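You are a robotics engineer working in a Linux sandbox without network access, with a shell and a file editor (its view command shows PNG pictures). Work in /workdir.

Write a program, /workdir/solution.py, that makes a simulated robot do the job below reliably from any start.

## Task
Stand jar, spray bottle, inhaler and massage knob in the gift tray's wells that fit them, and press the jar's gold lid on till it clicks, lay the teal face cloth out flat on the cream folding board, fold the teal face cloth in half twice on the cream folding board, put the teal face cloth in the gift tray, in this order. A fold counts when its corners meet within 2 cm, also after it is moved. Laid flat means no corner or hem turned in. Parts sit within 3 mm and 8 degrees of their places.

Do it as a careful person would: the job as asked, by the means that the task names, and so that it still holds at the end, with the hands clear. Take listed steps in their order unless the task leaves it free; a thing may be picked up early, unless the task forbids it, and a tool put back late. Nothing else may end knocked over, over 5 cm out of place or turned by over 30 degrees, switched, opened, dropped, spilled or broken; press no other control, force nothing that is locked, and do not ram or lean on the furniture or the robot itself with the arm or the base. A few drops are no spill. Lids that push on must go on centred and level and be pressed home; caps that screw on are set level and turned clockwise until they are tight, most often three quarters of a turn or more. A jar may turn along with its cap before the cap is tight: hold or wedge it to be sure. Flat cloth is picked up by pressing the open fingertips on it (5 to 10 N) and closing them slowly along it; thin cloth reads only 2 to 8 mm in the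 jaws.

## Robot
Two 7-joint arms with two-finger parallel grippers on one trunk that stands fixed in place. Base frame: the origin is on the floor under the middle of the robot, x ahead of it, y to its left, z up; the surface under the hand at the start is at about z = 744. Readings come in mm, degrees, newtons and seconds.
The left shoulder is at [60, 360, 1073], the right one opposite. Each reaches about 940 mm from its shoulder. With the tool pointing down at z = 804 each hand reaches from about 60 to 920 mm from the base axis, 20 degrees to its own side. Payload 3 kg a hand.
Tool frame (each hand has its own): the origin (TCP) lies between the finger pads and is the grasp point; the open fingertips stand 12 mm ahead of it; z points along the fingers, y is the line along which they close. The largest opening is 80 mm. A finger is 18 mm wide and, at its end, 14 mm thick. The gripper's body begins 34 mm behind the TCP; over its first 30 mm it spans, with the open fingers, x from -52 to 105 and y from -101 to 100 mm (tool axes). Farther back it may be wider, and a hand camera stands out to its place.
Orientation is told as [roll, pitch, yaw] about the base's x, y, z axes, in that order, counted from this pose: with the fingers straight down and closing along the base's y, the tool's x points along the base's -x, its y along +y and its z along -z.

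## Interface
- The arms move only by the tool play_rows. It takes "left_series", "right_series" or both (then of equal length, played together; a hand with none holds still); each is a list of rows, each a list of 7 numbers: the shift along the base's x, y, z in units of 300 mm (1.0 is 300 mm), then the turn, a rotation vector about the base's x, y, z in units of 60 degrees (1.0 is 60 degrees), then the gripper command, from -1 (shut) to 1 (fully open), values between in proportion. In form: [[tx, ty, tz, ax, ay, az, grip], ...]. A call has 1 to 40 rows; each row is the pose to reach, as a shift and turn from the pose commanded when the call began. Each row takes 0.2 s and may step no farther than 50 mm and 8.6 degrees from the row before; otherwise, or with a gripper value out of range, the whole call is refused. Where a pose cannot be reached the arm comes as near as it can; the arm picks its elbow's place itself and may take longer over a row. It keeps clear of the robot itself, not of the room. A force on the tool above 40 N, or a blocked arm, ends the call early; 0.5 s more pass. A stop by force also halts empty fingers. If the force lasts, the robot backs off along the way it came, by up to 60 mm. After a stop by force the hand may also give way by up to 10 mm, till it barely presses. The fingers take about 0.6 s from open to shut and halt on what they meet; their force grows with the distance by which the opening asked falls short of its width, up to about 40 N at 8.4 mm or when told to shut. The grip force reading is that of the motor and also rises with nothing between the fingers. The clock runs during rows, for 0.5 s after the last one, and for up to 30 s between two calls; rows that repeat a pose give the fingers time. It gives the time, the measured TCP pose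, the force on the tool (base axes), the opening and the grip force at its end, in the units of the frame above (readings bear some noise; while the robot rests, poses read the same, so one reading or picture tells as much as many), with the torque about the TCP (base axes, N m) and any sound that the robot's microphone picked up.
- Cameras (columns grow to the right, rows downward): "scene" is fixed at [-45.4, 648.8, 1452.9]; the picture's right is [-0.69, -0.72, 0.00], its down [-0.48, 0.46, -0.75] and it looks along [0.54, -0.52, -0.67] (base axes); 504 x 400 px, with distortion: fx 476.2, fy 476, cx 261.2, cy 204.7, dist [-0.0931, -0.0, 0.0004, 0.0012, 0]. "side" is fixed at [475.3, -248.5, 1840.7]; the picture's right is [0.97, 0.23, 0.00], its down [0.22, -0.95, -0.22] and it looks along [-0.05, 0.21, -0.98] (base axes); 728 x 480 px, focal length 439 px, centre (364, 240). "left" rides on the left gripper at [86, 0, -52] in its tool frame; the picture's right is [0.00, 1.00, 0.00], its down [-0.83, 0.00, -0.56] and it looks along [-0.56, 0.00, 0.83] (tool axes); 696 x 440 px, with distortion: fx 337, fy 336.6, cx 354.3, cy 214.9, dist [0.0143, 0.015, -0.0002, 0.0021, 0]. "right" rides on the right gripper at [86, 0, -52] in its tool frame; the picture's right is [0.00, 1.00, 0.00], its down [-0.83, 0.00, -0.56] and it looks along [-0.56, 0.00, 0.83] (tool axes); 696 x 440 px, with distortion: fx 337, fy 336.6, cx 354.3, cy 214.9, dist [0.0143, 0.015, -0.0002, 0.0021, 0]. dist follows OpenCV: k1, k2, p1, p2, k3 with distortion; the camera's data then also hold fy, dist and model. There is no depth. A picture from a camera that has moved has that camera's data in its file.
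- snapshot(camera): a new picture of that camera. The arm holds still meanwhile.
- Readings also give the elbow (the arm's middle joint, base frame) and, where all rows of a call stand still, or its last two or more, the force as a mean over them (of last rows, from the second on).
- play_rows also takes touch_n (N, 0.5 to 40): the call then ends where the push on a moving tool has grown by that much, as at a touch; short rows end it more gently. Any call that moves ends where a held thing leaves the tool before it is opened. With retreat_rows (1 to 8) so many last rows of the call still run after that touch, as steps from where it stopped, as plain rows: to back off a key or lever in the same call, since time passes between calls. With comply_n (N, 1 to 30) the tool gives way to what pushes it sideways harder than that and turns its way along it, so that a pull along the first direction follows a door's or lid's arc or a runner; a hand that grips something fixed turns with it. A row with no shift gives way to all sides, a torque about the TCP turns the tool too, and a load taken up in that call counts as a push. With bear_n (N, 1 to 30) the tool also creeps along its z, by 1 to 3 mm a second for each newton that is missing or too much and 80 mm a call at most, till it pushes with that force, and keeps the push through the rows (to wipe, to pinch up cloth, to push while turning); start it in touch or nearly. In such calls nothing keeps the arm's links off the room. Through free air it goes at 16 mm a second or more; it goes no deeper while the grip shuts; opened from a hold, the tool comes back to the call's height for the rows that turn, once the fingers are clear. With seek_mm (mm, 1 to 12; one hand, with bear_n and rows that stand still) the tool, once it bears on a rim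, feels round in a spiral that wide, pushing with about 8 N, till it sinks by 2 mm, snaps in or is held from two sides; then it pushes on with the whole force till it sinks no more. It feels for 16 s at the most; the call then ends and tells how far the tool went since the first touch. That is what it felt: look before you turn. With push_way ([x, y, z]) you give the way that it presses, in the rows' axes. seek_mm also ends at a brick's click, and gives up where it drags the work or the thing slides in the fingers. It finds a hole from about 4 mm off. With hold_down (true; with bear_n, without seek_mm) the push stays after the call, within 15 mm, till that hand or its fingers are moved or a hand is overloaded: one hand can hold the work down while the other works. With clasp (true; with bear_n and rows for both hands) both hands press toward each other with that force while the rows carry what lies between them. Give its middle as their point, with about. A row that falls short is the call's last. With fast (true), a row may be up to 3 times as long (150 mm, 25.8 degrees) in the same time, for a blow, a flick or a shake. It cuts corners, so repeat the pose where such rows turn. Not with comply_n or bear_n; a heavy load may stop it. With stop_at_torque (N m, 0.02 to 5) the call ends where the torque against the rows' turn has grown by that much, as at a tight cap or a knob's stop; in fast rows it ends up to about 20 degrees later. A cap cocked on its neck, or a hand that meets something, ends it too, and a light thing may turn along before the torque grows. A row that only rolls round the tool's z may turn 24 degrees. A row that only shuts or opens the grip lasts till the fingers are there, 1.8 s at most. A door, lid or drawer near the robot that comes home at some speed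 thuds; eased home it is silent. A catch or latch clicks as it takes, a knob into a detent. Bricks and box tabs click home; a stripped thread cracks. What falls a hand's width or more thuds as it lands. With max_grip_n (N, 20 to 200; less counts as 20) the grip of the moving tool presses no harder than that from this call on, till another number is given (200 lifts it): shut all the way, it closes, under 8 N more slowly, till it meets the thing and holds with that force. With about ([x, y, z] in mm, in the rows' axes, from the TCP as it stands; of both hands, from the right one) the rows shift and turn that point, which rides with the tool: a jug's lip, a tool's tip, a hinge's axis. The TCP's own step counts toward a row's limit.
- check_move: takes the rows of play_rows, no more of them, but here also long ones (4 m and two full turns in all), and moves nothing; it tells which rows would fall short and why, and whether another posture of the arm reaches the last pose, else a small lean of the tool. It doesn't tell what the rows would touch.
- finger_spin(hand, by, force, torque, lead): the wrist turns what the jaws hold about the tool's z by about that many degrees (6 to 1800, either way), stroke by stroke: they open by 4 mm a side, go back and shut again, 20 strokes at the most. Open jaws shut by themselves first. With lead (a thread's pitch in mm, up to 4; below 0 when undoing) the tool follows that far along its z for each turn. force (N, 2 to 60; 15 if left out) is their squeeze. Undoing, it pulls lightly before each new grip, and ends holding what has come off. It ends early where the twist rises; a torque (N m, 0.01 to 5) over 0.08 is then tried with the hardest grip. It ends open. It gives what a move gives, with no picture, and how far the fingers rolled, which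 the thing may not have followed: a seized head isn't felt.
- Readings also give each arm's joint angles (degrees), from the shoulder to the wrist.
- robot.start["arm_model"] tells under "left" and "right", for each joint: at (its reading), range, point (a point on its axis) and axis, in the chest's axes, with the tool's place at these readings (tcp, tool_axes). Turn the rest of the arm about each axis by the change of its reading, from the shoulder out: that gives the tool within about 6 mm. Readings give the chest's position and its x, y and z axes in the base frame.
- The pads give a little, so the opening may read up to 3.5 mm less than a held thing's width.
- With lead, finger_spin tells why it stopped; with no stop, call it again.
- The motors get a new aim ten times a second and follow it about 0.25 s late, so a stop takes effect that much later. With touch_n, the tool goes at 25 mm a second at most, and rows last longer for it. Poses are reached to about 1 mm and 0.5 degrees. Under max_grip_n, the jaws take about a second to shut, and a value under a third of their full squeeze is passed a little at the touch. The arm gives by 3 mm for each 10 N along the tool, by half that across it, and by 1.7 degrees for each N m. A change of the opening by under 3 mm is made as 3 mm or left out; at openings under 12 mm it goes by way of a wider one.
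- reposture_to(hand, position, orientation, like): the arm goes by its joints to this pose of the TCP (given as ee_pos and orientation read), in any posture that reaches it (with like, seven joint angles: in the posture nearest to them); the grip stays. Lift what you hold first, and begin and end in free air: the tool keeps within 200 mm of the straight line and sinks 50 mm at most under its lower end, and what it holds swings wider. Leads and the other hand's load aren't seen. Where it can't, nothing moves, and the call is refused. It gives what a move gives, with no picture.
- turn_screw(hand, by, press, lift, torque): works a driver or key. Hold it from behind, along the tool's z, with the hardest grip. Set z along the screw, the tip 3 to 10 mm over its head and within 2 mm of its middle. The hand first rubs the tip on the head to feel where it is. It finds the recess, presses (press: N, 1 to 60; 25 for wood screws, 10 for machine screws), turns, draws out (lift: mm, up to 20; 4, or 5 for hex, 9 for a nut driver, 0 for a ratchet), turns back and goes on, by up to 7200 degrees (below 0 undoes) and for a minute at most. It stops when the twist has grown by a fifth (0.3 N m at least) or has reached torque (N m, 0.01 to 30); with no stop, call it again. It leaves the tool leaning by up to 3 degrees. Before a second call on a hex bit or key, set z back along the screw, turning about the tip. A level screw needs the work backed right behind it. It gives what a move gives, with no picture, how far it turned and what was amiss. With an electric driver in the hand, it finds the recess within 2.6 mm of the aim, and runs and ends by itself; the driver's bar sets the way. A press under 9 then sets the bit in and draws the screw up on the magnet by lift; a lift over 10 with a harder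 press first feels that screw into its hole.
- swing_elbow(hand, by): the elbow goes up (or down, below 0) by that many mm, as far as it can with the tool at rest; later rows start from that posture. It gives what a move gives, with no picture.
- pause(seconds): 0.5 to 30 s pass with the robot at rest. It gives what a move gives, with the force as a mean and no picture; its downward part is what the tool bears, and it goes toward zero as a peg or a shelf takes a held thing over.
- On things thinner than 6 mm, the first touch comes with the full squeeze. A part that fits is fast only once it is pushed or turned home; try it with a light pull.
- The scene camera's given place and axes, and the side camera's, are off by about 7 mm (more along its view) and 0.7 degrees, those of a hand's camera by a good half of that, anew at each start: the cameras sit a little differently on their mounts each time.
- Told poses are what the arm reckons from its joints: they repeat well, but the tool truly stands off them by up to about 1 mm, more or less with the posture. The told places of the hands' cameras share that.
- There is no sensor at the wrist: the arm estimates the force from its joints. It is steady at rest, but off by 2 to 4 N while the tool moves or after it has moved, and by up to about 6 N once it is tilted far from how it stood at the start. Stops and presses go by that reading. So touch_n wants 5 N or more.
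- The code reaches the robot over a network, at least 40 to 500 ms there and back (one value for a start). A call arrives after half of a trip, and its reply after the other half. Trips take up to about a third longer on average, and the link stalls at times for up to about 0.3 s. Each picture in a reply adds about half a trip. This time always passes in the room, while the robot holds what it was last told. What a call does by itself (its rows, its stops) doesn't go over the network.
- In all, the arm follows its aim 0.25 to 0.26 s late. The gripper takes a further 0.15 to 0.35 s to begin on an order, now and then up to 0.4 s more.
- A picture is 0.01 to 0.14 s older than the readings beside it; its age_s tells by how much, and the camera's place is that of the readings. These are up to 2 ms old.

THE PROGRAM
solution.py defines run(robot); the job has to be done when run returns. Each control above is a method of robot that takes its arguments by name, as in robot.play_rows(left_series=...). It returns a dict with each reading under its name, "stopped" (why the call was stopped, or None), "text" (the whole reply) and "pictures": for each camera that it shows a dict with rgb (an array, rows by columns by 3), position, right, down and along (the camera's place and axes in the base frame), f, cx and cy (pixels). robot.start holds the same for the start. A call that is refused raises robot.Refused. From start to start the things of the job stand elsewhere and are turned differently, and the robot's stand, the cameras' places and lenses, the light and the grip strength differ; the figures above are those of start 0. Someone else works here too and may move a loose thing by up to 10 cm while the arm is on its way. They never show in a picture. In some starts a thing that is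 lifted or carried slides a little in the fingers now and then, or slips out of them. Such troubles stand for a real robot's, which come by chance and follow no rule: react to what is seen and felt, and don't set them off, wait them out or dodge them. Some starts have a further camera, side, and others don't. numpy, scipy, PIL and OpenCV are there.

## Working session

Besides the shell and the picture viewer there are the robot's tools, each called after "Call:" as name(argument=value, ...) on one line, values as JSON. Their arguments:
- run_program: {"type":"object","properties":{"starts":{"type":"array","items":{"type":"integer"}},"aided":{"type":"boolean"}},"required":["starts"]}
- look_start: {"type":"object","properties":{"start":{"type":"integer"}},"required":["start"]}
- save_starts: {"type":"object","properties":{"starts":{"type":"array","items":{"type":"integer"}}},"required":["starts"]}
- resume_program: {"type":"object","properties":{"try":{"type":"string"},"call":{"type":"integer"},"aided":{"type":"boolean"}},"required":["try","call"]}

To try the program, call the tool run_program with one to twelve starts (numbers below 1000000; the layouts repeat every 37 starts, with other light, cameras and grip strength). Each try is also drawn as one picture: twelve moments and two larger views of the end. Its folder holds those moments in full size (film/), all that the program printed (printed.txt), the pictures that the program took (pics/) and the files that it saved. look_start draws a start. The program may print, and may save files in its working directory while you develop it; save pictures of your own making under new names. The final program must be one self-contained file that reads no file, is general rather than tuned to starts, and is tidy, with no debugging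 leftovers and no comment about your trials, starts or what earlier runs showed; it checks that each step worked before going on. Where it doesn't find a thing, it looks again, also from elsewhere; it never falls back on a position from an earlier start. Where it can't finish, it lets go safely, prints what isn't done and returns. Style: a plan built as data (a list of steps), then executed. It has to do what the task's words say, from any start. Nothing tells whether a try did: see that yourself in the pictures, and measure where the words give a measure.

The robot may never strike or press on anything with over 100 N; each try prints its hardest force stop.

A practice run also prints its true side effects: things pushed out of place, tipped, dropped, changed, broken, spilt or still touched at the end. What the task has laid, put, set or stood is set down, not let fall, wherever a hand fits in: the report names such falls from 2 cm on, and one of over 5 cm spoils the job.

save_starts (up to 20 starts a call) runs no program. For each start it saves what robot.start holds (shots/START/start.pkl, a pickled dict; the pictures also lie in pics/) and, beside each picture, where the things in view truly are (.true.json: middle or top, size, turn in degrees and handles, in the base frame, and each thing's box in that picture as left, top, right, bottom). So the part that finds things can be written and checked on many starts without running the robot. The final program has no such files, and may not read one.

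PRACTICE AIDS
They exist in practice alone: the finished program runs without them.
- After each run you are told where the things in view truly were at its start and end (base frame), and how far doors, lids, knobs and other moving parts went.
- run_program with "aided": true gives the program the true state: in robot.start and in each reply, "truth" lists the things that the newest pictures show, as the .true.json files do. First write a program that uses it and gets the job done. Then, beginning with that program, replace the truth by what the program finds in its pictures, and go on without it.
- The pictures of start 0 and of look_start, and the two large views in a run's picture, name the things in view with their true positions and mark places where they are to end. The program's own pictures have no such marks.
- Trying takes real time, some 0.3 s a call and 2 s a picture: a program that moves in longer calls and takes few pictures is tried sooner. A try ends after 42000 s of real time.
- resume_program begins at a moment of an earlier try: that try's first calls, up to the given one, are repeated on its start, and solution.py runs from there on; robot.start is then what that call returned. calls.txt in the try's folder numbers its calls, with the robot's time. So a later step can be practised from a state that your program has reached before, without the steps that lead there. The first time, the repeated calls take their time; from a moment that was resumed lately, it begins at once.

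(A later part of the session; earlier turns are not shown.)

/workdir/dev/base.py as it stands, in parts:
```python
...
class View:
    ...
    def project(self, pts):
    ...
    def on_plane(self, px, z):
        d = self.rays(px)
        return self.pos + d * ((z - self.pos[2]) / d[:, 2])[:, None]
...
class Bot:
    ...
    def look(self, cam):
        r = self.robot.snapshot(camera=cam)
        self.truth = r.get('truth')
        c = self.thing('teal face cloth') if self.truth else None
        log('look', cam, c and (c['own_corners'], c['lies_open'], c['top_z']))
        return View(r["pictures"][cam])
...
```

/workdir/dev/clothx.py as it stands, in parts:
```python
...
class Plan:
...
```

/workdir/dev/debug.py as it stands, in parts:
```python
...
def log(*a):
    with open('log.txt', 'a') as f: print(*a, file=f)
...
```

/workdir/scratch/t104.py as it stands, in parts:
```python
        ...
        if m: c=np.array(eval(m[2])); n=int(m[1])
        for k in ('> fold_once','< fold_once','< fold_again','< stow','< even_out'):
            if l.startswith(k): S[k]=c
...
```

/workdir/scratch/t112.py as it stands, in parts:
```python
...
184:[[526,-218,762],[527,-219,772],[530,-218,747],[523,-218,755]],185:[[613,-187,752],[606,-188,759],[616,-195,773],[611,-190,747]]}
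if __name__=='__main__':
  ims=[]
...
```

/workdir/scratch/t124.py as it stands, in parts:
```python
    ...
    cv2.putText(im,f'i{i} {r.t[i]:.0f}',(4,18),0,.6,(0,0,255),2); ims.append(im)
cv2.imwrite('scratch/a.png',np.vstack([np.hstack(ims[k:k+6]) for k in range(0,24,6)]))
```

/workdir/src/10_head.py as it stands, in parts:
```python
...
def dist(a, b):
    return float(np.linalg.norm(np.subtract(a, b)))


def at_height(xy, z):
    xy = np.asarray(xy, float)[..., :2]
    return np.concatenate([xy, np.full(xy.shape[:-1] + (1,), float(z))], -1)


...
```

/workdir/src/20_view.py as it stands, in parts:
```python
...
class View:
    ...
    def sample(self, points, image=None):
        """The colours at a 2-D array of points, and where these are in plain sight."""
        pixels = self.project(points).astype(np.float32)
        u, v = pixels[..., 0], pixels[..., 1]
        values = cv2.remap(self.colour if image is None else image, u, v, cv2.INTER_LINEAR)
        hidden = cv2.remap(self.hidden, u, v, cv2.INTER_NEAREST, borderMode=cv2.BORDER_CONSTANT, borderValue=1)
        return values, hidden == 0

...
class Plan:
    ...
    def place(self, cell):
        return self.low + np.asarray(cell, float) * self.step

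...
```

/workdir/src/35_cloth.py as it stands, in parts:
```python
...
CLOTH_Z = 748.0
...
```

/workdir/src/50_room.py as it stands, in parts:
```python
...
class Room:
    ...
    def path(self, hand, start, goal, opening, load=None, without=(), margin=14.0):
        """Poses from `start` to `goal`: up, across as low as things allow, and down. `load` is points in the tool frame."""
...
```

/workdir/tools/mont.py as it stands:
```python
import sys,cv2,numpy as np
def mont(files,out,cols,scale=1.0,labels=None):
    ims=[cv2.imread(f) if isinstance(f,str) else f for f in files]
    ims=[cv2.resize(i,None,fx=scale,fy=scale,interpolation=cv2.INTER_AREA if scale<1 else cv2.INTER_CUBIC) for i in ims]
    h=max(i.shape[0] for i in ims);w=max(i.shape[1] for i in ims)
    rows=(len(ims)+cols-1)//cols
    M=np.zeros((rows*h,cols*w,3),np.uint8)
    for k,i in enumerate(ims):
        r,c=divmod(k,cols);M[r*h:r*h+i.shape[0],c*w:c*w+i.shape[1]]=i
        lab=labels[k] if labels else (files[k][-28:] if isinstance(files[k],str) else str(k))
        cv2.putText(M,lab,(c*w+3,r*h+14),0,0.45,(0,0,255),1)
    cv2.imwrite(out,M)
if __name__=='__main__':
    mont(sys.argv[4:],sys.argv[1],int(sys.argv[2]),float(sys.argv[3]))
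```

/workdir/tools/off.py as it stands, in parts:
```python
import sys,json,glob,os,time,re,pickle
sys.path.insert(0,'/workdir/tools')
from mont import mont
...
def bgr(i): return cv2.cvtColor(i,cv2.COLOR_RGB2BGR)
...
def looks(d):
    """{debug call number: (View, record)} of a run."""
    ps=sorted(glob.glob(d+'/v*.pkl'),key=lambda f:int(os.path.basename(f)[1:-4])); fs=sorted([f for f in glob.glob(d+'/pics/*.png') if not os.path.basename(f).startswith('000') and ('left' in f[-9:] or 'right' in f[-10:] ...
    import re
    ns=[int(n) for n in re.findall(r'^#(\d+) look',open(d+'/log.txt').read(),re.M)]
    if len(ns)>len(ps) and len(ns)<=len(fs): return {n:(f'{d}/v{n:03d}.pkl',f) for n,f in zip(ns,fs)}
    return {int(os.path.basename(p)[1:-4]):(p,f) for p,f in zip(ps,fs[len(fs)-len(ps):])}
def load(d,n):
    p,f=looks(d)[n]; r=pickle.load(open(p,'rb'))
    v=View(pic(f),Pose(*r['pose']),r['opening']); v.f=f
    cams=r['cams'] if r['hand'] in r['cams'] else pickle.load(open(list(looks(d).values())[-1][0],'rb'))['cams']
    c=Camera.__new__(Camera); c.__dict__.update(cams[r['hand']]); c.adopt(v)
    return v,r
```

Call:
run_program(starts=[149,150,151,152,153,154,155,156,157,158,159,160], aided=true)

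```text
start 149: the program ran to its end; ended at 1702 s after 680 calls; force stops 0; side effects: none; picture: runs/054_start149/film.png
truly, at the start (base frame, mm): brown gift tray middle [689.0, -291.0, 755.0], turned -91.0 degrees; green balm jar middle [891.0, 276.0, 759.0], turned -138.0 degrees; sealed spray bottle middle [798.0, 362.0, 779.0], turned -75.0 degrees; white inhaler stick middle [810.0, 261.0, 773.0], turned 42.0 degrees; wooden massage knob middle [923.0, 364.0, 769.0], turned 65.0 degrees; gold lid middle [751.0, 250.0, 748.0], turned -129.0 degrees; teal face cloth middle [579.0, 388.0, 765.0], its own corners [[666.0, 423.0, 743.0], [584.0, 329.0, 743.0], [652.0, 299.0, 743.0], [576.0, 499.0, 746.0]], 25% lying open; cream folding board top [722.0, 25.0, 744.0], turned -90.0 degrees; gift tray top [656.0, -290.0, 744.0], turned -91.0 degrees; open bottle of rub middle [435.0, 636.0, 771.0], turned 51.0 degrees; open bottle of rub middle [375.0, 636.0, 771.0], turned 4.0 degrees
truly, at the end (base frame, mm): brown gift tray middle [690.0, -290.0, 755.0], turned -91.0 degrees; green balm jar middle [789.0, -221.0, 763.0], turned -178.0 degrees; sealed spray bottle middle [789.0, -274.0, 783.0], turned -82.0 degrees; white inhaler stick middle [788.0, -319.0, 777.0], turned 41.0 degrees; wooden massage knob middle [786.0, -364.0, 773.0], turned 74.0 degrees; gold lid middle [789.0, -221.0, 782.0], turned -90.0 degrees; teal face cloth middle [745.0, 35.0, 756.0], its own corners [[826.0, -89.0, 752.0], [833.0, -79.0, 752.0], [761.0, 78.0, 747.0], [839.0, 195.0, 747.0]], 48% lying open; cream folding board top [722.0, 25.0, 744.0], turned -90.0 degrees; gift tray top [658.0, -289.0, 744.0], turned -91.0 degrees; blue spray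 box middle [575.0, -535.0, 781.0], turned 0.0 degrees; purple roll-on box middle [579.0, -603.0, 781.0], turned 0.0 degrees; yellow balm box middle [575.0, -671.0, 781.0], turned 0.0 degrees
^^^^^^^^^^^^^^^^^^^^^^^^^^^^^^^^^^^^^^^^^^^^^^
  File "solution.py", line 2381, in call
    if r.get('clock', 0) > _last.get('limit', 1700): raise KeyboardInterrupt('time limit')
                                                     ^^^^^^^^^^^^^^^^^^^^^^^^^^^^^^^^^^^^^
KeyboardInterrupt: time limit

start 150: the program ran to its end; ended at 611 s after 298 calls; force stops 2, the hardest at 40 N; side effects: none; picture: runs/054_start150/film.png
truly, at the start (base frame, mm): brown gift tray middle [509.0, -317.0, 755.0], turned -85.0 degrees; green balm jar middle [604.0, 323.0, 759.0], turned 142.0 degrees; sealed spray bottle middle [671.0, 287.0, 779.0], turned -100.0 degrees; white inhaler stick middle [621.0, 499.0, 773.0], turned -179.0 degrees; wooden massage knob middle [515.0, 320.0, 769.0], turned -15.0 degrees; gold lid middle [445.0, 233.0, 748.0], turned 8.0 degrees; teal face cloth middle [432.0, 394.0, 767.0], its own corners [[521.0, 429.0, 755.0], [444.0, 337.0, 743.0], [401.0, 282.0, 743.0], [468.0, 469.0, 743.0]], 22% lying open; cream folding board top [522.0, 25.0, 744.0], turned -90.0 degrees; gift tray top [476.0, -320.0, 744.0], turned -85.0 degrees
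truly, at the end (base frame, mm): brown gift tray middle [509.0, -317.0, 755.0], turned -85.0 degrees; green balm jar middle [601.0, -238.0, 763.0], turned 101.0 degrees; sealed spray bottle middle [605.0, -290.0, 783.0], turned -140.0 degrees; white inhaler stick middle [609.0, -335.0, 777.0], turned 19.0 degrees; wooden massage knob middle [612.0, -379.0, 773.0], turned -165.0 degrees; gold lid middle [601.0, -238.0, 782.0], turned -22.0 degrees; teal face cloth middle [474.0, -291.0, 756.0], its own corners [[544.0, -217.0, 752.0], [535.0, -216.0, 757.0], [542.0, -222.0, 771.0], [540.0, -216.0, 747.0]], 25% lying open; cream folding board top [522.0, 25.0, 744.0], turned -90.0 degrees; gift tray top [477.0, -320.0, 744.0], turned -85.0 degrees; blue spray box middle [375.0, -535.0, 781.0], turned 0.0 degrees; purple roll-on box middle [379.0, -603.0, 781.0], turned 0.0 degrees; open bottle of rub middle [235.0, 636.0, 771.0], turned 51.0 degrees; open bottle of rub middle [235.0, 694.0, 771.0], turned -168.0 degrees; yellow balm box middle [375.0, -671.0, 781.0], turned 0.0 degrees; open bottle of rub middle [175.0, 636.0, 771.0], turned 4.0 degrees; open bottle of rub middle [175.0, 694.0, 771.0], turned 145.0 degrees

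start 151: the program ran to its end; ended at 1703 s after 569 calls; force stops 1, the hardest at 40 N; side effects: gift cloth is still touched; picture: runs/054_start151/film.png
truly, at the start (base frame, mm): brown gift tray middle [644.0, -244.0, 755.0], turned -75.0 degrees; green balm jar middle [847.0, 500.0, 759.0], turned -37.0 degrees; sealed spray bottle middle [818.0, 312.0, 779.0], turned 72.0 degrees; white inhaler stick middle [700.0, 520.0, 773.0], turned -82.0 degrees; wooden massage knob middle [721.0, 410.0, 769.0], turned -103.0 degrees; gold lid middle [820.0, 424.0, 748.0], turned -75.0 degrees; teal face cloth middle [533.0, 404.0, 767.0], its own corners [[615.0, 449.0, 745.0], [552.0, 345.0, 743.0], [474.0, 334.0, 774.0], [552.0, 525.0, 744.0]], 21% lying open; cream folding board top [672.0, 75.0, 744.0], turned -90.0 degrees; gift tray top [612.0, -253.0, 744.0], turned -75.0 degrees; open bottle of rub middle [265.0, 744.0, 771.0], turned 98.0 degrees; open bottle of rub middle [265.0, 686.0, 771.0], turned -43.0 degrees; open bottle of rub middle [325.0, 744.0, 771.0], turned 145.0 degrees; open bottle of rub middle [325.0, 686.0, 771.0], turned 4.0 degrees; open bottle of rub middle [385.0, 744.0, 771.0], turned -168.0 degrees; open bottle of rub middle [385.0, 686.0, 771.0], turned 51.0 degrees; small blue tray middle [325.0, 715.0, 747.0], turned -90.0 degrees
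truly, at the end (base frame, mm): brown gift tray middle [644.0, -244.0, 755.0], turned -75.0 degrees; green balm jar middle [722.0, -152.0, 763.0], turned -108.0 degrees; sealed spray bottle middle [735.0, -203.0, 783.0], turned -30.0 degrees; white inhaler stick middle [746.0, -246.0, 777.0], turned 150.0 degrees; wooden massage knob middle [757.0, -288.0, 773.0], turned 161.0 degrees; gold lid middle [722.0, -152.0, 782.0], turned -118.0 degrees; teal face cloth middle [603.0, -248.0, 762.0], its own corners [[661.0, -175.0, 766.0], [644.0, -161.0, 747.0], [637.0, -159.0, 759.0], [652.0, -167.0, 760.0]], 21% lying open; cream folding board top [672.0, 75.0, 744.0], turned -90.0 degrees; gift tray top [613.0, -252.0, 744.0], turned -75.0 degrees; blue spray box middle [525.0, -485.0, 781.0], turned 0.0 degrees; purple roll-on box middle [529.0, -553.0, 781.0], turned 0.0 degrees; yellow balm box middle [525.0, -621.0, 781.0], turned 0.0 degrees; open bottle of rub middle [325.0, 686.0, 771.0], turned 4.0 degrees; open bottle of rub middle [385.0, 686.0, 771.0], turned 51.0 degrees; open bottle of rub middle [265.0, 686.0, 771.0], turned -43.0 degrees; open bottle of rub middle [325.0, 744.0, 771.0], turned 145.0 degrees
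^^^^^^^^^^^^^^^^^^^^^^^^^^^^^^^^^^^^^^^^^^^^^^
  File "solution.py", line 2381, in call
    if r.get('clock', 0) > _last.get('limit', 1700): raise KeyboardInterrupt('time limit')
                                                     ^^^^^^^^^^^^^^^^^^^^^^^^^^^^^^^^^^^^^
KeyboardInterrupt: time limit

start 152: the program ran to its end; ended at 1057 s after 406 calls; force stops 0; side effects: none; picture: runs/054_start152/film.png
truly, at the start (base frame, mm): brown gift tray middle [638.0, -138.0, 755.0], turned -89.0 degrees; green balm jar middle [778.0, 421.0, 759.0], turned -141.0 degrees; sealed spray bottle middle [646.0, 400.0, 779.0], turned -91.0 degrees; white inhaler stick middle [613.0, 451.0, 773.0], turned -20.0 degrees; wooden massage knob middle [763.0, 569.0, 769.0], turned -160.0 degrees; gold lid middle [764.0, 498.0, 748.0], turned 99.0 degrees; teal face cloth middle [532.0, 540.0, 764.0], its own corners [[614.0, 592.0, 756.0], [550.0, 469.0, 744.0], [522.0, 406.0, 765.0], [566.0, 656.0, 743.0]], 25% lying open; cream folding board top [622.0, 175.0, 744.0], turned -90.0 degrees; gift tray top [606.0, -138.0, 744.0], turned -89.0 degrees; open bottle of rub middle [335.0, 786.0, 771.0], turned 51.0 degrees; open bottle of rub middle [275.0, 786.0, 771.0], turned 4.0 degrees; open bottle of rub middle [215.0, 786.0, 771.0], turned -43.0 degrees
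truly, at the end (base frame, mm): brown gift tray middle [639.0, -138.0, 755.0], turned -89.0 degrees; green balm jar middle [735.0, -66.0, 763.0], turned -143.0 degrees; sealed spray bottle middle [736.0, -119.0, 783.0], turned -140.0 degrees; white inhaler stick middle [737.0, -164.0, 777.0], turned -169.0 degrees; wooden massage knob middle [737.0, -210.0, 773.0], turned 150.0 degrees; gold lid middle [735.0, -66.0, 782.0], turned 39.0 degrees; teal face cloth middle [600.0, -111.0, 757.0], its own corners [[667.0, -40.0, 761.0], [664.0, -40.0, 769.0], [677.0, -48.0, 747.0], [672.0, -41.0, 755.0]], 25% lying open; cream folding board top [622.0, 175.0, 744.0], turned -90.0 degrees; gift tray top [606.0, -138.0, 744.0], turned -89.0 degrees; yellow balm box middle [475.0, -521.0, 781.0], turned 0.0 degrees; purple roll-on box middle [479.0, -453.0, 781.0], turned 0.0 degrees; blue spray box middle [475.0, -385.0, 781.0], turned 0.0 degrees; red inhaler box middle [479.0, -589.0, 781.0], turned 0.0 degrees; open bottle of rub middle [335.0, 786.0, 771.0], turned 51.0 degrees; open bottle of rub middle [275.0, 786.0, 771.0], turned 4.0 degrees; open bottle of rub middle [215.0, 786.0, 771.0], turned -43.0 degrees

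start 153: the program ran to its end; ended at 1690 s after 686 calls; force stops 0; side effects: none; picture: runs/054_start153/film.png
truly, at the start (base frame, mm): brown gift tray middle [678.0, -305.0, 755.0], turned -101.0 degrees; green balm jar middle [840.0, 355.0, 759.0], turned -98.0 degrees; sealed spray bottle middle [765.0, 396.0, 779.0], turned -171.0 degrees; white inhaler stick middle [895.0, 244.0, 773.0], turned 56.0 degrees; wooden massage knob middle [907.0, 388.0, 769.0], turned -42.0 degrees; gold lid middle [576.0, 243.0, 748.0], turned 84.0 degrees; teal face cloth middle [584.0, 414.0, 766.0], its own corners [[671.0, 453.0, 749.0], [600.0, 347.0, 743.0], [576.0, 381.0, 792.0], [594.0, 519.0, 744.0]], 22% lying open; cream folding board top [722.0, 25.0, 744.0], turned -90.0 degrees; gift tray top [646.0, -299.0, 744.0], turned -101.0 degrees
truly, at the end (base frame, mm): brown gift tray middle [677.0, -305.0, 755.0], turned -101.0 degrees; green balm jar middle [787.0, -256.0, 763.0], turned -154.0 degrees; sealed spray bottle middle [776.0, -309.0, 783.0], turned 170.0 degrees; white inhaler stick middle [768.0, -352.0, 777.0], turned 33.0 degrees; wooden massage knob middle [759.0, -394.0, 773.0], turned -173.0 degrees; gold lid middle [787.0, -256.0, 782.0], turned 79.0 degrees; teal face cloth middle [632.0, -326.0, 757.0], its own corners [[693.0, -403.0, 747.0], [682.0, -406.0, 752.0], [682.0, -406.0, 759.0], [685.0, -405.0, 779.0]], 25% lying open; cream folding board top [722.0, 25.0, 744.0], turned -90.0 degrees; gift tray top [645.0, -299.0, 744.0], turned -101.0 degrees; open bottle of rub middle [315.0, 636.0, 771.0], turned -43.0 degrees; open bottle of rub middle [375.0, 636.0, 771.0], turned 4.0 degrees; open bottle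 of rub middle [435.0, 636.0, 771.0], turned 51.0 degrees; open bottle of rub middle [315.0, 694.0, 771.0], turned 98.0 degrees; open bottle of rub middle [375.0, 694.0, 771.0], turned 145.0 degrees; small blue tray middle [375.0, 665.0, 747.0], turned -90.0 degrees; open bottle of rub middle [435.0, 694.0, 771.0], turned -168.0 degrees

start 154: the program ran to its end; ended at 746 s after 314 calls; force stops 0; side effects: none; picture: runs/054_start154/film.png
truly, at the start (base frame, mm): brown gift tray middle [562.0, -285.0, 755.0], turned -91.0 degrees; green balm jar middle [572.0, 256.0, 759.0], turned -88.0 degrees; sealed spray bottle middle [788.0, 431.0, 779.0], turned -10.0 degrees; white inhaler stick middle [666.0, 454.0, 773.0], turned -86.0 degrees; wooden massage knob middle [679.0, 255.0, 769.0], turned 73.0 degrees; gold lid middle [752.0, 268.0, 748.0], turned -150.0 degrees; teal face cloth middle [478.0, 357.0, 763.0], its own corners [[576.0, 398.0, 743.0], [499.0, 300.0, 743.0], [455.0, 251.0, 743.0], [526.0, 479.0, 743.0]], 27% lying open; cream folding board top [622.0, 25.0, 744.0], turned -90.0 degrees; gift tray top [530.0, -284.0, 744.0], turned -91.0 degrees; open bottle of rub middle [275.0, 636.0, 771.0], turned 4.0 degrees; open bottle of rub middle [215.0, 636.0, 771.0], turned -43.0 degrees; small blue tray middle [275.0, 665.0, 747.0], turned -90.0 degrees; open bottle of rub middle [275.0, 694.0, 771.0], turned 145.0 degrees
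truly, at the end (base frame, mm): brown gift tray middle [560.0, -285.0, 755.0], turned -91.0 degrees; green balm jar middle [659.0, -216.0, 763.0], turned -97.0 degrees; sealed spray bottle middle [658.0, -270.0, 783.0], turned -46.0 degrees; white inhaler stick middle [658.0, -316.0, 777.0], turned 128.0 degrees; wooden massage knob middle [656.0, -359.0, 773.0], turned 48.0 degrees; gold lid middle [659.0, -216.0, 782.0], turned 169.0 degrees; teal face cloth middle [527.0, -255.0, 758.0], its own corners [[600.0, -188.0, 747.0], [598.0, -196.0, 769.0], [598.0, -188.0, 763.0], [600.0, -191.0, 755.0]], 24% lying open; cream folding board top [622.0, 25.0, 744.0], turned -90.0 degrees; gift tray top [528.0, -284.0, 744.0], turned -91.0 degrees; open bottle of rub middle [335.0, 636.0, 771.0], turned 51.0 degrees; open bottle of rub middle [275.0, 636.0, 771.0], turned 4.0 degrees; blue spray box middle [475.0, -535.0, 781.0], turned 0.0 degrees; open bottle of rub middle [335.0, 694.0, 771.0], turned -168.0 degrees; open bottle of rub middle [215.0, 636.0, 771.0], turned -43.0 degrees; open bottle of rub middle [275.0, 694.0, 771.0], turned 145.0 degrees; purple roll-on box middle [479.0, -603.0, 781.0], turned 0.0 degrees

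start 155: the program ran to its end; ended at 568 s after 245 calls; force stops 0; side effects: none; picture: runs/054_start155/film.png
truly, at the start (base frame, mm): brown gift tray middle [650.0, -208.0, 755.0], turned 77.0 degrees; green balm jar middle [658.0, 467.0, 759.0], turned 133.0 degrees; sealed spray bottle middle [760.0, 340.0, 779.0], turned 83.0 degrees; white inhaler stick middle [758.0, 474.0, 773.0], turned 17.0 degrees; wooden massage knob middle [668.0, 548.0, 769.0], turned 27.0 degrees; gold lid middle [659.0, 357.0, 748.0], turned 39.0 degrees; teal face cloth middle [501.0, 465.0, 766.0], its own corners [[579.0, 514.0, 743.0], [509.0, 414.0, 744.0], [477.0, 349.0, 760.0], [530.0, 561.0, 743.0]], 24% lying open; cream folding board top [622.0, 125.0, 744.0], turned -90.0 degrees; gift tray top [682.0, -215.0, 744.0], turned 77.0 degrees
truly, at the end (base frame, mm): brown gift tray middle [651.0, -209.0, 755.0], turned 77.0 degrees; green balm jar middle [539.0, -255.0, 763.0], turned 103.0 degrees; sealed spray bottle middle [551.0, -203.0, 783.0], turned 7.0 degrees; white inhaler stick middle [562.0, -160.0, 777.0], turned -72.0 degrees; wooden massage knob middle [572.0, -117.0, 773.0], turned -50.0 degrees; gold lid middle [539.0, -255.0, 782.0], turned 29.0 degrees; teal face cloth middle [697.0, -194.0, 756.0], its own corners [[782.0, -150.0, 766.0], [786.0, -142.0, 749.0], [785.0, -143.0, 755.0], [779.0, -139.0, 759.0]], 25% lying open; cream folding board top [622.0, 125.0, 744.0], turned -90.0 degrees; gift tray top [683.0, -217.0, 744.0], turned 77.0 degrees; purple roll-on box middle [479.0, -503.0, 781.0], turned 0.0 degrees; blue spray box middle [475.0, -435.0, 781.0], turned 0.0 degrees; yellow balm box middle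 [475.0, -571.0, 781.0], turned 0.0 degrees; open bottle of rub middle [275.0, 736.0, 771.0], turned 4.0 degrees; red inhaler box middle [479.0, -639.0, 781.0], turned 0.0 degrees; small blue tray middle [275.0, 765.0, 747.0], turned -90.0 degrees

start 156: the program ran to its end; ended at 1700 s after 637 calls; force stops 0; side effects: none; picture: runs/054_start156/film.png
truly, at the start (base frame, mm): brown gift tray middle [593.0, -208.0, 755.0], turned -99.0 degrees; green balm jar middle [760.0, 520.0, 759.0], turned -20.0 degrees; sealed spray bottle middle [829.0, 387.0, 779.0], turned -159.0 degrees; white inhaler stick middle [730.0, 321.0, 773.0], turned 126.0 degrees; wooden massage knob middle [726.0, 426.0, 769.0], turned -38.0 degrees; gold lid middle [642.0, 457.0, 748.0], turned 147.0 degrees; teal face cloth middle [491.0, 446.0, 761.0], its own corners [[574.0, 502.0, 743.0], [508.0, 376.0, 743.0], [538.0, 322.0, 743.0], [516.0, 551.0, 743.0]], 27% lying open; cream folding board top [622.0, 125.0, 744.0], turned -90.0 degrees; gift tray top [561.0, -203.0, 744.0], turned -99.0 degrees; open bottle of rub middle [275.0, 736.0, 771.0], turned 4.0 degrees; open bottle of rub middle [215.0, 736.0, 771.0], turned -43.0 degrees; open bottle of rub middle [275.0, 794.0, 771.0], turned 145.0 degrees; open bottle of rub middle [215.0, 794.0, 771.0], turned 98.0 degrees; open bottle of rub middle [335.0, 736.0, 771.0], turned 51.0 degrees; open bottle of rub middle [335.0, 794.0, 771.0], turned -168.0 degrees; small blue tray middle [275.0, 765.0, 747.0], turned -90.0 degrees
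truly, at the end (base frame, mm): brown gift tray middle [594.0, -207.0, 755.0], turned -99.0 degrees; green balm jar middle [701.0, -152.0, 763.0], turned -50.0 degrees; sealed spray bottle middle [694.0, -206.0, 783.0], turned -129.0 degrees; white inhaler stick middle [687.0, -250.0, 777.0], turned 95.0 degrees; wooden massage knob middle [680.0, -292.0, 773.0], turned -168.0 degrees; gold lid middle [701.0, -152.0, 782.0], turned -154.0 degrees; teal face cloth middle [559.0, -204.0, 757.0], its own corners [[635.0, -136.0, 760.0], [631.0, -138.0, 754.0], [640.0, -141.0, 751.0], [636.0, -146.0, 767.0]], 25% lying open; cream folding board top [622.0, 125.0, 744.0], turned -90.0 degrees; gift tray top [562.0, -202.0, 744.0], turned -99.0 degrees; purple roll-on box middle [479.0, -503.0, 781.0], turned 0.0 degrees; blue spray box middle [475.0, -435.0, 781.0], turned 0.0 degrees; yellow balm box middle [475.0, -571.0, 781.0], turned 0.0 degrees; open bottle of rub middle [335.0, 736.0, 771.0], turned 51.0 degrees; open bottle of rub middle [275.0, 736.0, 771.0], turned 4.0 degrees; red inhaler box middle [479.0, -639.0, 781.0], turned 0.0 degrees; open bottle of rub middle [215.0, 736.0, 771.0], turned -43.0 degrees
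^^^^^^^^^^^^^^^^^^^^^^^^^^^^^^^^^^^^^^^^^^^^^^
  File "solution.py", line 2381, in call
    if r.get('clock', 0) > _last.get('limit', 1700): raise KeyboardInterrupt('time limit')
                                                     ^^^^^^^^^^^^^^^^^^^^^^^^^^^^^^^^^^^^^
KeyboardInterrupt: time limit

start 157: the program ran to its end; ended at 575 s after 237 calls; force stops 0; side effects: none; picture: runs/054_start157/film.png
truly, at the start (base frame, mm): brown gift tray middle [537.0, -248.0, 755.0], turned -88.0 degrees; green balm jar middle [718.0, 396.0, 759.0], turned -97.0 degrees; sealed spray bottle middle [585.0, 447.0, 779.0], turned 27.0 degrees; white inhaler stick middle [420.0, 322.0, 773.0], turned -165.0 degrees; wooden massage knob middle [666.0, 477.0, 769.0], turned 33.0 degrees; gold lid middle [587.0, 330.0, 748.0], turned -1.0 degrees; teal face cloth middle [426.0, 452.0, 763.0], its own corners [[527.0, 462.0, 743.0], [431.0, 388.0, 743.0], [395.0, 427.0, 799.0], [475.0, 569.0, 743.0]], 25% lying open; cream folding board top [572.0, 75.0, 744.0], turned -90.0 degrees; gift tray top [505.0, -249.0, 744.0], turned -88.0 degrees
truly, at the end (base frame, mm): brown gift tray middle [537.0, -248.0, 755.0], turned -88.0 degrees; green balm jar middle [632.0, -174.0, 763.0], turned -107.0 degrees; sealed spray bottle middle [634.0, -227.0, 783.0], turned -52.0 degrees; white inhaler stick middle [636.0, -273.0, 777.0], turned 156.0 degrees; wooden massage knob middle [637.0, -317.0, 773.0], turned -17.0 degrees; gold lid middle [632.0, -174.0, 782.0], turned -52.0 degrees; teal face cloth middle [503.0, -221.0, 757.0], its own corners [[577.0, -149.0, 747.0], [571.0, -153.0, 769.0], [570.0, -149.0, 764.0], [569.0, -149.0, 754.0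]], 25% lying open; cream folding board top [572.0, 75.0, 744.0], turned -90.0 degrees; gift tray top [505.0, -249.0, 744.0], turned -88.0 degrees; blue spray box middle [425.0, -485.0, 781.0], turned 0.0 degrees; purple roll-on box middle [429.0, -553.0, 781.0], turned 0.0 degrees; open bottle of rub middle [285.0, 686.0, 771.0], turned 51.0 degrees; yellow balm box middle [425.0, -621.0, 781.0], turned 0.0 degrees; open bottle of rub middle [225.0, 686.0, 771.0], turned 4.0 degrees; open bottle of rub middle [285.0, 744.0, 771.0], turned -168.0 degrees; red inhaler box middle [429.0, -689.0, 781.0], turned 0.0 degrees

start 158: the program ran to its end; ended at 747 s after 332 calls; force stops 0; side effects: none; picture: runs/054_start158/film.png
truly, at the start (base frame, mm): brown gift tray middle [568.0, -326.0, 755.0], turned -89.0 degrees; green balm jar middle [765.0, 416.0, 759.0], turned -107.0 degrees; sealed spray bottle middle [662.0, 415.0, 779.0], turned -107.0 degrees; white inhaler stick middle [739.0, 490.0, 773.0], turned 119.0 degrees; wooden massage knob middle [667.0, 514.0, 769.0], turned 66.0 degrees; gold lid middle [616.0, 337.0, 748.0], turned -94.0 degrees; teal face cloth middle [483.0, 333.0, 763.0], its own corners [[584.0, 353.0, 743.0], [497.0, 279.0, 743.0], [469.0, 300.0, 794.0], [513.0, 463.0, 744.0]], 26% lying open; cream folding board top [622.0, 25.0, 744.0], turned -90.0 degrees; gift tray top [536.0, -327.0, 744.0], turned -89.0 degrees; open bottle of rub middle [335.0, 636.0, 771.0], turned 51.0 degrees
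truly, at the end (base frame, mm): brown gift tray middle [570.0, -327.0, 755.0], turned -89.0 degrees; green balm jar middle [667.0, -256.0, 763.0], turned -164.0 degrees; sealed spray bottle middle [667.0, -309.0, 783.0], turned -135.0 degrees; white inhaler stick middle [668.0, -353.0, 777.0], turned -31.0 degrees; wooden massage knob middle [668.0, -396.0, 773.0], turned -78.0 degrees; gold lid middle [667.0, -256.0, 782.0], turned -3.0 degrees; teal face cloth middle [537.0, -299.0, 757.0], its own corners [[609.0, -230.0, 747.0], [609.0, -233.0, 766.0], [607.0, -229.0, 762.0], [606.0, -229.0, 753.0]], 25% lying open; cream folding board top [622.0, 25.0, 744.0], turned -90.0 degrees; gift tray top [537.0, -327.0, 744.0], turned -89.0 degrees; open bottle of rub middle [335.0, 636.0, 771.0], turned 51.0 degrees; open bottle of rub middle [275.0, 636.0, 771.0], turned 4.0 degrees; blue spray box middle [475.0, -535.0, 781.0], turned 0.0 degrees; open bottle of rub middle [335.0, 694.0, 771.0], turned -168.0 degrees; open bottle of rub middle [215.0, 636.0, 771.0], turned -43.0 degrees; open bottle of rub middle [275.0, 694.0, 771.0], turned 145.0 degrees; purple roll-on box middle [479.0, -603.0, 781.0], turned 0.0 degrees

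start 159: the program ran to its end; ended at 1703 s after 626 calls; force stops 0; side effects: gift cloth is still touched; picture: runs/054_start159/film.png
truly, at the start (base frame, mm): brown gift tray middle [694.0, -301.0, 755.0], turned 81.0 degrees; green balm jar middle [820.0, 344.0, 759.0], turned 132.0 degrees; sealed spray bottle middle [818.0, 413.0, 779.0], turned 176.0 degrees; white inhaler stick middle [879.0, 280.0, 773.0], turned 109.0 degrees; wooden massage knob middle [700.0, 302.0, 769.0], turned 8.0 degrees; gold lid middle [908.0, 390.0, 748.0], turned 160.0 degrees; teal face cloth middle [593.0, 395.0, 767.0], its own corners [[674.0, 445.0, 753.0], [611.0, 327.0, 743.0], [529.0, 328.0, 763.0], [632.0, 498.0, 743.0]], 22% lying open; cream folding board top [722.0, 25.0, 744.0], turned -90.0 degrees; gift tray top [727.0, -306.0, 744.0], turned 81.0 degrees; open bottle of rub middle [435.0, 636.0, 771.0], turned 51.0 degrees; open bottle of rub middle [375.0, 636.0, 771.0], turned 4.0 degrees; open bottle of rub middle [435.0, 694.0, 771.0], turned -168.0 degrees; open bottle of rub middle [315.0, 636.0, 771.0], turned -43.0 degrees; small blue tray middle [375.0, 665.0, 747.0], turned -90.0 degrees; open bottle of rub middle [375.0, 694.0, 771.0], turned 145.0 degrees
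truly, at the end (base frame, mm): brown gift tray middle [694.0, -301.0, 755.0], turned 81.0 degrees; green balm jar middle [587.0, -356.0, 763.0], turned 102.0 degrees; sealed spray bottle middle [594.0, -302.0, 783.0], turned 124.0 degrees; white inhaler stick middle [602.0, -259.0, 777.0], turned 50.0 degrees; wooden massage knob middle [608.0, -215.0, 773.0], turned -82.0 degrees; gold lid middle [587.0, -356.0, 782.0], turned 160.0 degrees; teal face cloth middle [730.0, 65.0, 751.0], its own corners [[770.0, 172.0, 747.0], [815.0, -96.0, 760.0], [560.0, -39.0, 749.0], [653.0, 245.0, 745.0]], 77% lying open; cream folding board top [722.0, 25.0, 744.0], turned -90.0 degrees; gift tray top [726.0, -306.0, 744.0], turned 81.0 degrees
^^^^^^^^^^^^^^^^^^^^^^^^^^^^^^^^^^^^^^^^^^^^^^
  File "solution.py", line 2381, in call
    if r.get('clock', 0) > _last.get('limit', 1700): raise KeyboardInterrupt('time limit')
                                                     ^^^^^^^^^^^^^^^^^^^^^^^^^^^^^^^^^^^^^
KeyboardInterrupt: time limit

start 160: the program ran to its end; ended at 592 s after 251 calls; force stops 0; side effects: none; picture: runs/054_start160/film.png
truly, at the start (base frame, mm): brown gift tray middle [674.0, -153.0, 755.0], turned 98.0 degrees; green balm jar middle [810.0, 601.0, 759.0], turned 171.0 degrees; sealed spray bottle middle [746.0, 639.0, 779.0], turned 17.0 degrees; white inhaler stick middle [661.0, 605.0, 773.0], turned 46.0 degrees; wooden massage knob middle [764.0, 488.0, 769.0], turned 138.0 degrees; gold lid middle [759.0, 398.0, 748.0], turned -117.0 degrees; teal face cloth middle [554.0, 503.0, 766.0], its own corners [[649.0, 515.0, 753.0], [546.0, 440.0, 743.0], [502.0, 375.0, 757.0], [591.0, 614.0, 747.0]], 23%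 lying open; cream folding board top [672.0, 175.0, 744.0], turned -90.0 degrees; gift tray top [707.0, -148.0, 744.0], turned 98.0 degrees; open bottle of rub middle [265.0, 786.0, 771.0], turned -43.0 degrees; open bottle of rub middle [265.0, 844.0, 771.0], turned 98.0 degrees; open bottle of rub middle [325.0, 786.0, 771.0], turned 4.0 degrees; open bottle of rub middle [325.0, 844.0, 771.0], turned 145.0 degrees; small blue tray middle [325.0, 815.0, 747.0], turned -90.0 degrees; open bottle of rub middle [385.0, 786.0, 771.0], turned 51.0 degrees; open bottle of rub middle [385.0, 844.0, 771.0], turned -168.0 degrees
truly, at the end (base frame, mm): brown gift tray middle [676.0, -152.0, 755.0], turned 98.0 degrees; green balm jar middle [589.0, -234.0, 763.0], turned 41.0 degrees; sealed spray bottle middle [581.0, -182.0, 783.0], turned -53.0 degrees; white inhaler stick middle [575.0, -138.0, 777.0], turned -34.0 degrees; wooden massage knob middle [569.0, -94.0, 773.0], turned 87.0 degrees; gold lid middle [589.0, -234.0, 782.0], turned 124.0 degrees; teal face cloth middle [709.0, -118.0, 756.0], its own corners [[776.0, -43.0, 751.0], [775.0, -41.0, 758.0], [766.0, -41.0, 761.0], [764.0, -43.0, 770.0]], 25% lying open; cream folding board top [672.0, 175.0, 744.0], turned -90.0 degrees; gift tray top [708.0, -148.0, 744.0], turned 98.0 degrees; yellow balm box middle [525.0, -521.0, 781.0], turned 0.0 degrees; purple roll-on box middle [529.0, -453.0, 781.0], turned 0.0 degrees; blue spray box middle [525.0, -385.0, 781.0], turned 0.0 degrees; red inhaler box middle [529.0, -589.0, 781.0], turned 0.0 degrees; open bottle of rub middle [325.0, 786.0, 771.0], turned 4.0 degrees; open bottle of rub middle [385.0, 786.0, 771.0], turned 51.0 degrees; open bottle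 of rub middle [265.0, 786.0, 771.0], turned -43.0 degrees
```

```bash
cd /workdir; cat > scratch/t130.py <<'EOF'
import sys,re,itertools,math
import numpy as np
def H(c): return max(math.dist(a[:2],b[:2]) for a,b in itertools.combinations(c,2))
for d in sys.argv[1:]:
    t=0; c=None; out=[]; nh=0; st=None; tb=None
    for l in open(d+'/log.txt'):
        m=re.match(r'#\d+ \[([\d.]+)',l)
        if m: t=float(m[1])
        m=re.match(r'#\d+ look \w+ \((\[\[.*\]\])',l)
        if m: c=eval(m[1])
        if l.startswith('> handle'): nh+=1
        if l.startswith('stack'): st=l.split()[1]
        if l.startswith('> slide'): tb=(st,H(c))
        m=re.match(r'< (check_things|lay_flat|fold_once|fold_again|stow|even_out) (\w+)',l)
        if m:
            k,ok=m[1],m[2]=='True'
            if k=='check_things': out.append(f'chk@{t:.0f}')
            elif k=='lay_flat': out.append(f'\n    flat({nh})@{t:.0f}')
            elif k=='fold_once': out.append('F1'+'-+'[ok])
            elif k=='fold_again': out.append(f'F2{"-+"[ok]}[seen {st} true {H(c):.0f}]')
            elif k=='stow': out.append(f'stow{"-+"[ok]}[true {H(c):.0f}]')
            else: out.append(f'even{"-+"[ok]}[before {tb and tb[0]}/{tb and round(tb[1])} after {st}/{H(c):.0f}]')
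            nh=0; st=None
    print(d[-3:],*out,f'(+{nh})')
EOF
python3 scratch/t130.py runs/054_start*
```

```text
149 chk@355 
    flat(13)@926 F1+ F2+[seen 15.1 true 16] stow+[true 24] even-[before 23.0/24 after 23.0/26] 
    flat(6)@1412 F1+ F2-[seen 31.9 true 127] (+4)
150 chk@242 
    flat(3)@393 F1+ F2+[seen 13.1 true 12] stow+[true 15] even+[before 13.1/15 after 11.2/9] chk@608 (+0)
151 chk@315 
    flat(3)@495 F1+ F2-[seen 30.3 true 31] 
    flat(6)@954 F1+ F2-[seen 73.4 true 120] 
    flat(9)@1552 F1+ F2+[seen 10.8 true 10] (+1)
152 chk@248 
    flat(3)@403 F1+ F2-[seen 19.7 true 15] 
    flat(7)@846 F1+ F2+[seen 13.4 true 9] stow+[true 16] even+[before 12.3/16 after 7.9/15] chk@1052 (+0)
153 chk@377 
    flat(4)@586 F1+ F2-[seen 20.4 true 14] 
    flat(5)@976 F1+ F2+[seen 18.6 true 14] stow+[true 12] even-[before 19.9/12 after 19.9/4] 
    flat(7)@1494 F1+ F2+[seen 16.8 true 14] stow+[true 18] even+[before 17.0/18 after 13.9/11] chk@1686 (+0)
154 chk@299 
    flat(4)@512 F1+ F2+[seen 13.9 true 11] stow+[true 21] even+[before 26.2/21 after 12.9/8] chk@742 (+0)
155 chk@182 
    flat(4)@358 F1+ F2+[seen 15.1 true 10] stow+[true 14] even+[before 12.3/14 after 10.5/11] chk@564 (+0)
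156 chk@252 
    flat(4)@457 F1+ F2+[seen 13.6 true 11] stow+[true 15] even-[before 21.1/15 after 21.1/2] 
    flat(5)@928 F1+ F2+[seen 17.5 true 13] stow+[true 17] even-[before 17.5/17 after 17.5/18] 
    flat(8)@1523 F1+ F2+[seen 12.4 true 12] stow+[true 10] (+0)
157 chk@233 
    flat(2)@354 F1+ F2+[seen 10.3 true 8] stow+[true 9] even+[before 14.0/9 after 14.1/8] chk@571 (+0)
158 chk@331 
    flat(4)@523 F1+ F2+[seen 13.8 true 9] stow+[true 10] even+[before 15.3/10 after 9.9/5] chk@743 (+0)
159 chk@399 
    flat(3)@556 F1+ F2+[seen 13.2 true 8] stow+[true 23] even-[before 29.2/23 after 23.6/35] 
    flat(4)@992 F1+ F2-[seen 56.0 true 12] 
    flat(5)@1334 F1+ F2+[seen 12.3 true 11] stow+[true 23] even-[before 25.3/23 after 22.4/39] (+3)
160 chk@186 
    flat(4)@384 F1+ F2+[seen 17.7 true 10] stow+[true 11] even+[before 17.0/11 after 11.7/12] chk@588 (+0)
```

```bash
cd /workdir; for s in 149 153 156 159 154 150 157 158 160; do echo "== $s"; sed -n '/^> even_out/,/^< even_out/p' runs/054_start$s/log.txt | grep -E '^(gaps|> slide|box|inside|< even|#[0-9]+ look)' | cut -c1-190 | sed 's/\.0\b//g' | awk '/look/{ if ($0 ~ /\[\[/) { s=substr($0,index($0,"([[")); if (s==p) next; p=s } } {print}' | sed -E 's/^box .*\] ([0-9]+)\.[0-9]+ ([0-9]+)\.[0-9]+.*/box \1 \2/; s/^> slide .*\]\] /> slide /' | grep -v '^ \[' | tr '\n' ';' | sed 's/< even_out/\n   => /g' ; echo; done
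```

```text
== 149
#472 look right ([[714, -213, 747], [725, -229, 763], [721, -222, 760], [710, -210, 754]], 0.26, 778);gaps [43.2 21.9 39.3 34.8] 23.314393333608592;gaps [29.6 38.4 26.1 38.7] 11.315294145999488;> slide [[ 577.6 -372.5];#484 look left ([[737, -193, 747], [755, -197, 758], [749, -193, 757], [729, -192, 754]], 0.24, 776);box 184 148;inside [101.5 126.6];
   =>  False;
== 153
#488 look right ([[687, -391, 760], [688, -379, 765], [684, -388, 747], [688, -389, 754]], 0.26, 783);gaps [39.9 20.1 22.  27.3] 19.701314399023815;gaps [31.1 29.9 27.2 36. ] 15.088731251080105;> slide [[ 544.1 -349.9];#497 look left ([[687, -407, 760], [687, -404, 781], [685, -406, 747], [689, -407, 753]], 0.24, 790);box 178 150;inside [108.9  95.9];
   =>  False;#664 look right ([[694, -377, 747], [682, -387, 751], [681, -389, 760], [684, -380, 768]], 0.26, 790);gaps [39.3 33.9 22.7] 20.302563551719516;gaps [39.2 30.7 34.9] 20.510187641877764;> slide [[ 545.5 -351.5];#673 look left ([[693, -403, 747], [682, -406, 752], [682, -406, 759], [685, -405, 779]], 0.25, 788);box 169 153;inside [106.5  84.9];
   =>  True;
== 156
#284 look right ([[644, -141, 761], [638, -145, 769], [651, -137, 748], [642, -145, 755]], 0.25, 790);gaps [35.  19.3 15.5] 20.05486883595131;gaps [32.2 21.1 24.3] 12.448434127430787;> slide [[ 475.2 -257. ];#293 look left ([[669, -120, 761], [670, -121, 770], [668, -120, 747], [668, -121, 755]], 0.23, 785);box 167 145;inside [ 99.2 113.3];
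   =>  False;#433 look right ([[645, -142, 760], [644, -142, 754], [647, -144, 749], [647, -159, 766]], 0.26, 784);gaps [43.3 25.9 39.4 36.2] 24.009678998897655;gaps [24.6 22.7 19.8 31. ] 11.545429885333206;> slide [[ 473.6 -268.4];#442 look left ([[665, -119, 760], [664, -119, 754], [668, -120, 748], [678, -131, 766]], 0.25, 776);box 175 146;inside [ 99.9 114.6];
   =>  False;#636 look right ([[635, -136, 760], [631, -138, 754], [640, -141, 751], [636, -146, 767]], 0.25, 787);gaps [37.3 26.6 27.1] 25.51930406897604;gaps [31.9 26.5 25.6] 17.44611465131507;> slide [[ 479.8 -275.1];
== 159
#319 look right ([[679, -228, 769], [677, -231, 756], [677, -217, 747], [669, -239, 771]], 0.26, 780);gaps [41.2 15.3 17.7 24.7] 17.37031662851561;gaps [35.1 35.3 32.3 59.2] 35.860252482971504;> slide [[ 840.9 -240. ];#328 look left ([[641, -201, 768], [645, -205, 756], [655, -197, 747], [622, -210, 765]], 0.23, 780);box 156 149;inside [ 97.3 104.8];
   =>  False;#570 look right ([[692, -217, 751], [682, -232, 772], [687, -222, 760], [697, -214, 757]], 0.26, 777);gaps [41.4 28.6 20.9 30.3] 21.326185076238104;gaps [37.9 35.6 39.5 60.6] 38.50174755664915;> slide [[ 850.1 -258.9];#579 look left ([[656, -197, 754], [625, -205, 769], [646, -199, 761], [663, -198, 763]], 0.24, 779);box 154 149;inside [ 98.7 104.1];
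   =>  False;
== 154
#299 look right ([[600, -206, 747], [596, -227, 767], [595, -216, 764], [597, -221, 756]], 0.25, 784);gaps [42.3 20.5 17. ] 20.712045891490277;gaps [32.3 22.1 25.5] 13.032358215918606;> slide [[ 453.6 -360.7];#308 look left ([[600, -188, 747], [598, -196, 769], [598, -188, 763], [600, -191, 755]], 0.24, 783);box 161 145;inside [103.2  88.2];
   =>  True;
== 150
#283 look right ([[547, -251, 752], [538, -246, 757], [545, -259, 769], [544, -251, 747]], 0.25, 775);gaps [42.2 29.1 31.3 34.2] 30.872477228422767;gaps [28.3 28.2 25.2 30.6] 15.473823755451946;> slide [[ 404.8 -409.5];#292 look left ([[544, -217, 752], [535, -216, 757], [542, -222, 771], [540, -216, 747]], 0.25, 774);box 159 147;inside [95.2 85.1];
   =>  True;
== 157
#222 look right ([[577, -177, 747], [571, -184, 767], [571, -176, 764], [569, -177, 755]], 0.25, 785);gaps [38.2 28.  28.6] 29.67624089134405;gaps [32.6 26.3 22.5] 11.31723898407023;> slide [[ 437.3 -333. ];#231 look left ([[577, -149, 747], [571, -153, 769], [570, -149, 764], [569, -149, 754]], 0.25, 781);box 160 147;inside [96.7 88. ];
   =>  True;
== 158
#317 look right ([[610, -262, 747], [610, -268, 765], [609, -258, 762], [607, -260, 754]], 0.26, 784);gaps [41.1 29.7 26.2] 31.393606145411226;gaps [28.7 21.8 25.3] 14.284657875152504;> slide [[ 465.  -413.4];#326 look left ([[609, -230, 747], [609, -233, 766], [607, -229, 762], [606, -229, 753]], 0.25, 780);box 159 148;inside [96.  85.1];
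   =>  True;
== 160
#236 look right ([[785, -76, 751], [785, -75, 757], [776, -69, 761], [775, -79, 770]], 0.25, 782);gaps [37.9 21.6 23.7] 17.943025490070127;gaps [29.9 25.2 21.3] 7.017193070582323;> slide [[ 643.2 -223. ];#245 look left ([[776, -43, 751], [775, -41, 758], [766, -41, 761], [764, -43, 770]], 0.25, 776);box 158 146;inside [102.   89.2];
   =>  True;
```

```bash
cd /workdir; for s in 159 151 149; do grep -nE '^(< fold_again|stack|#[0-9]+ look)' runs/054_start$s/log.txt | grep -B3 'fold_again False' | cut -c1-60 | tr '\n' ' '; echo; done; cat > scratch/t131.py <<'EOF'
import sys; sys.path.insert(0,'/workdir/tools')
from off import *
def tile(s,n,S=330,half=125):
    d=f'/workdir/runs/054_start{s}'; L=looks(d); n=max(k for k in L if k<=n)
    v,r=load(d,n); c=np.array([t for t in r['truth'] if 'cloth' in t['name']][0]['own_corners']); m=np.array([t for t in r['truth'] if 'cloth' in t['name']][0]['centre'][:2])
    high=v.place[2]>1100; z=CLOTH_Z if high else 761
    p=Plan(v,m-half,m+half,z,2*half/S); im,_=v.sample(at_height(p.grid,z),v.rgb); im=bgr(np.ascontiguousarray(im[::-1,::-1]))
    for q in v.on_plane(v.project(c),z):
        u=(m+half-q)/(2*half/S); cv2.circle(im,(int(u[1]),int(u[0])),3,(0,0,255),-1)
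    cv2.putText(im,f'{s} #{n} {(v.place[:2]-m).round().astype(int)}',(4,18),0,.5,(0,255,255),2); return im
if __name__=='__main__':
    it=[eval(a) for a in sys.argv[1:]]; ims=[tile(*a) for a in it]; ims+=[ims[0]*0]*(-len(ims)%4)
    cv2.imwrite('scratch/a.png',np.vstack([np.hstack(ims[k:k+4]) for k in range(0,len(ims),4)]))
EOF
```

```text
830:#431 look left ([[842.0, -84.0, 752.0], [842.0, -79.0, 7 835:#434 look right ([[842.0, -84.0, 752.0], [842.0, -79.0,  837:stack 56.0 4 838:< fold_again False 
458:#240 look left ([[791.0, 241.0, 754.0], [799.0, 215.0, 7 462:#242 look left ([[791.0, 241.0, 754.0], [799.0, 215.0, 7 464:stack 30.3 4 465:< fold_again False -- 685:#377 look left ([[797.0, 214.0, 761.0], [743.0, 119.0, 7 689:#379 look left ([[797.0, 214.0, 761.0], [743.0, 119.0, 7 691:stack 73.4 3 692:< fold_again False 
1112:#617 look left ([[840.0, 180.0, 755.0], [835.0, 184.0,  1116:#619 look left ([[840.0, 180.0, 755.0], [835.0, 184.0,  1118:stack 31.9 4 1119:< fold_again False 
```

```bash
cd /workdir; python3 scratch/t131.py 159,431 159,434 159,317 159,568 153,497 156,293 149,470 149,484 151,240 151,377 149,617 159,328
```

```text
(no output)
```

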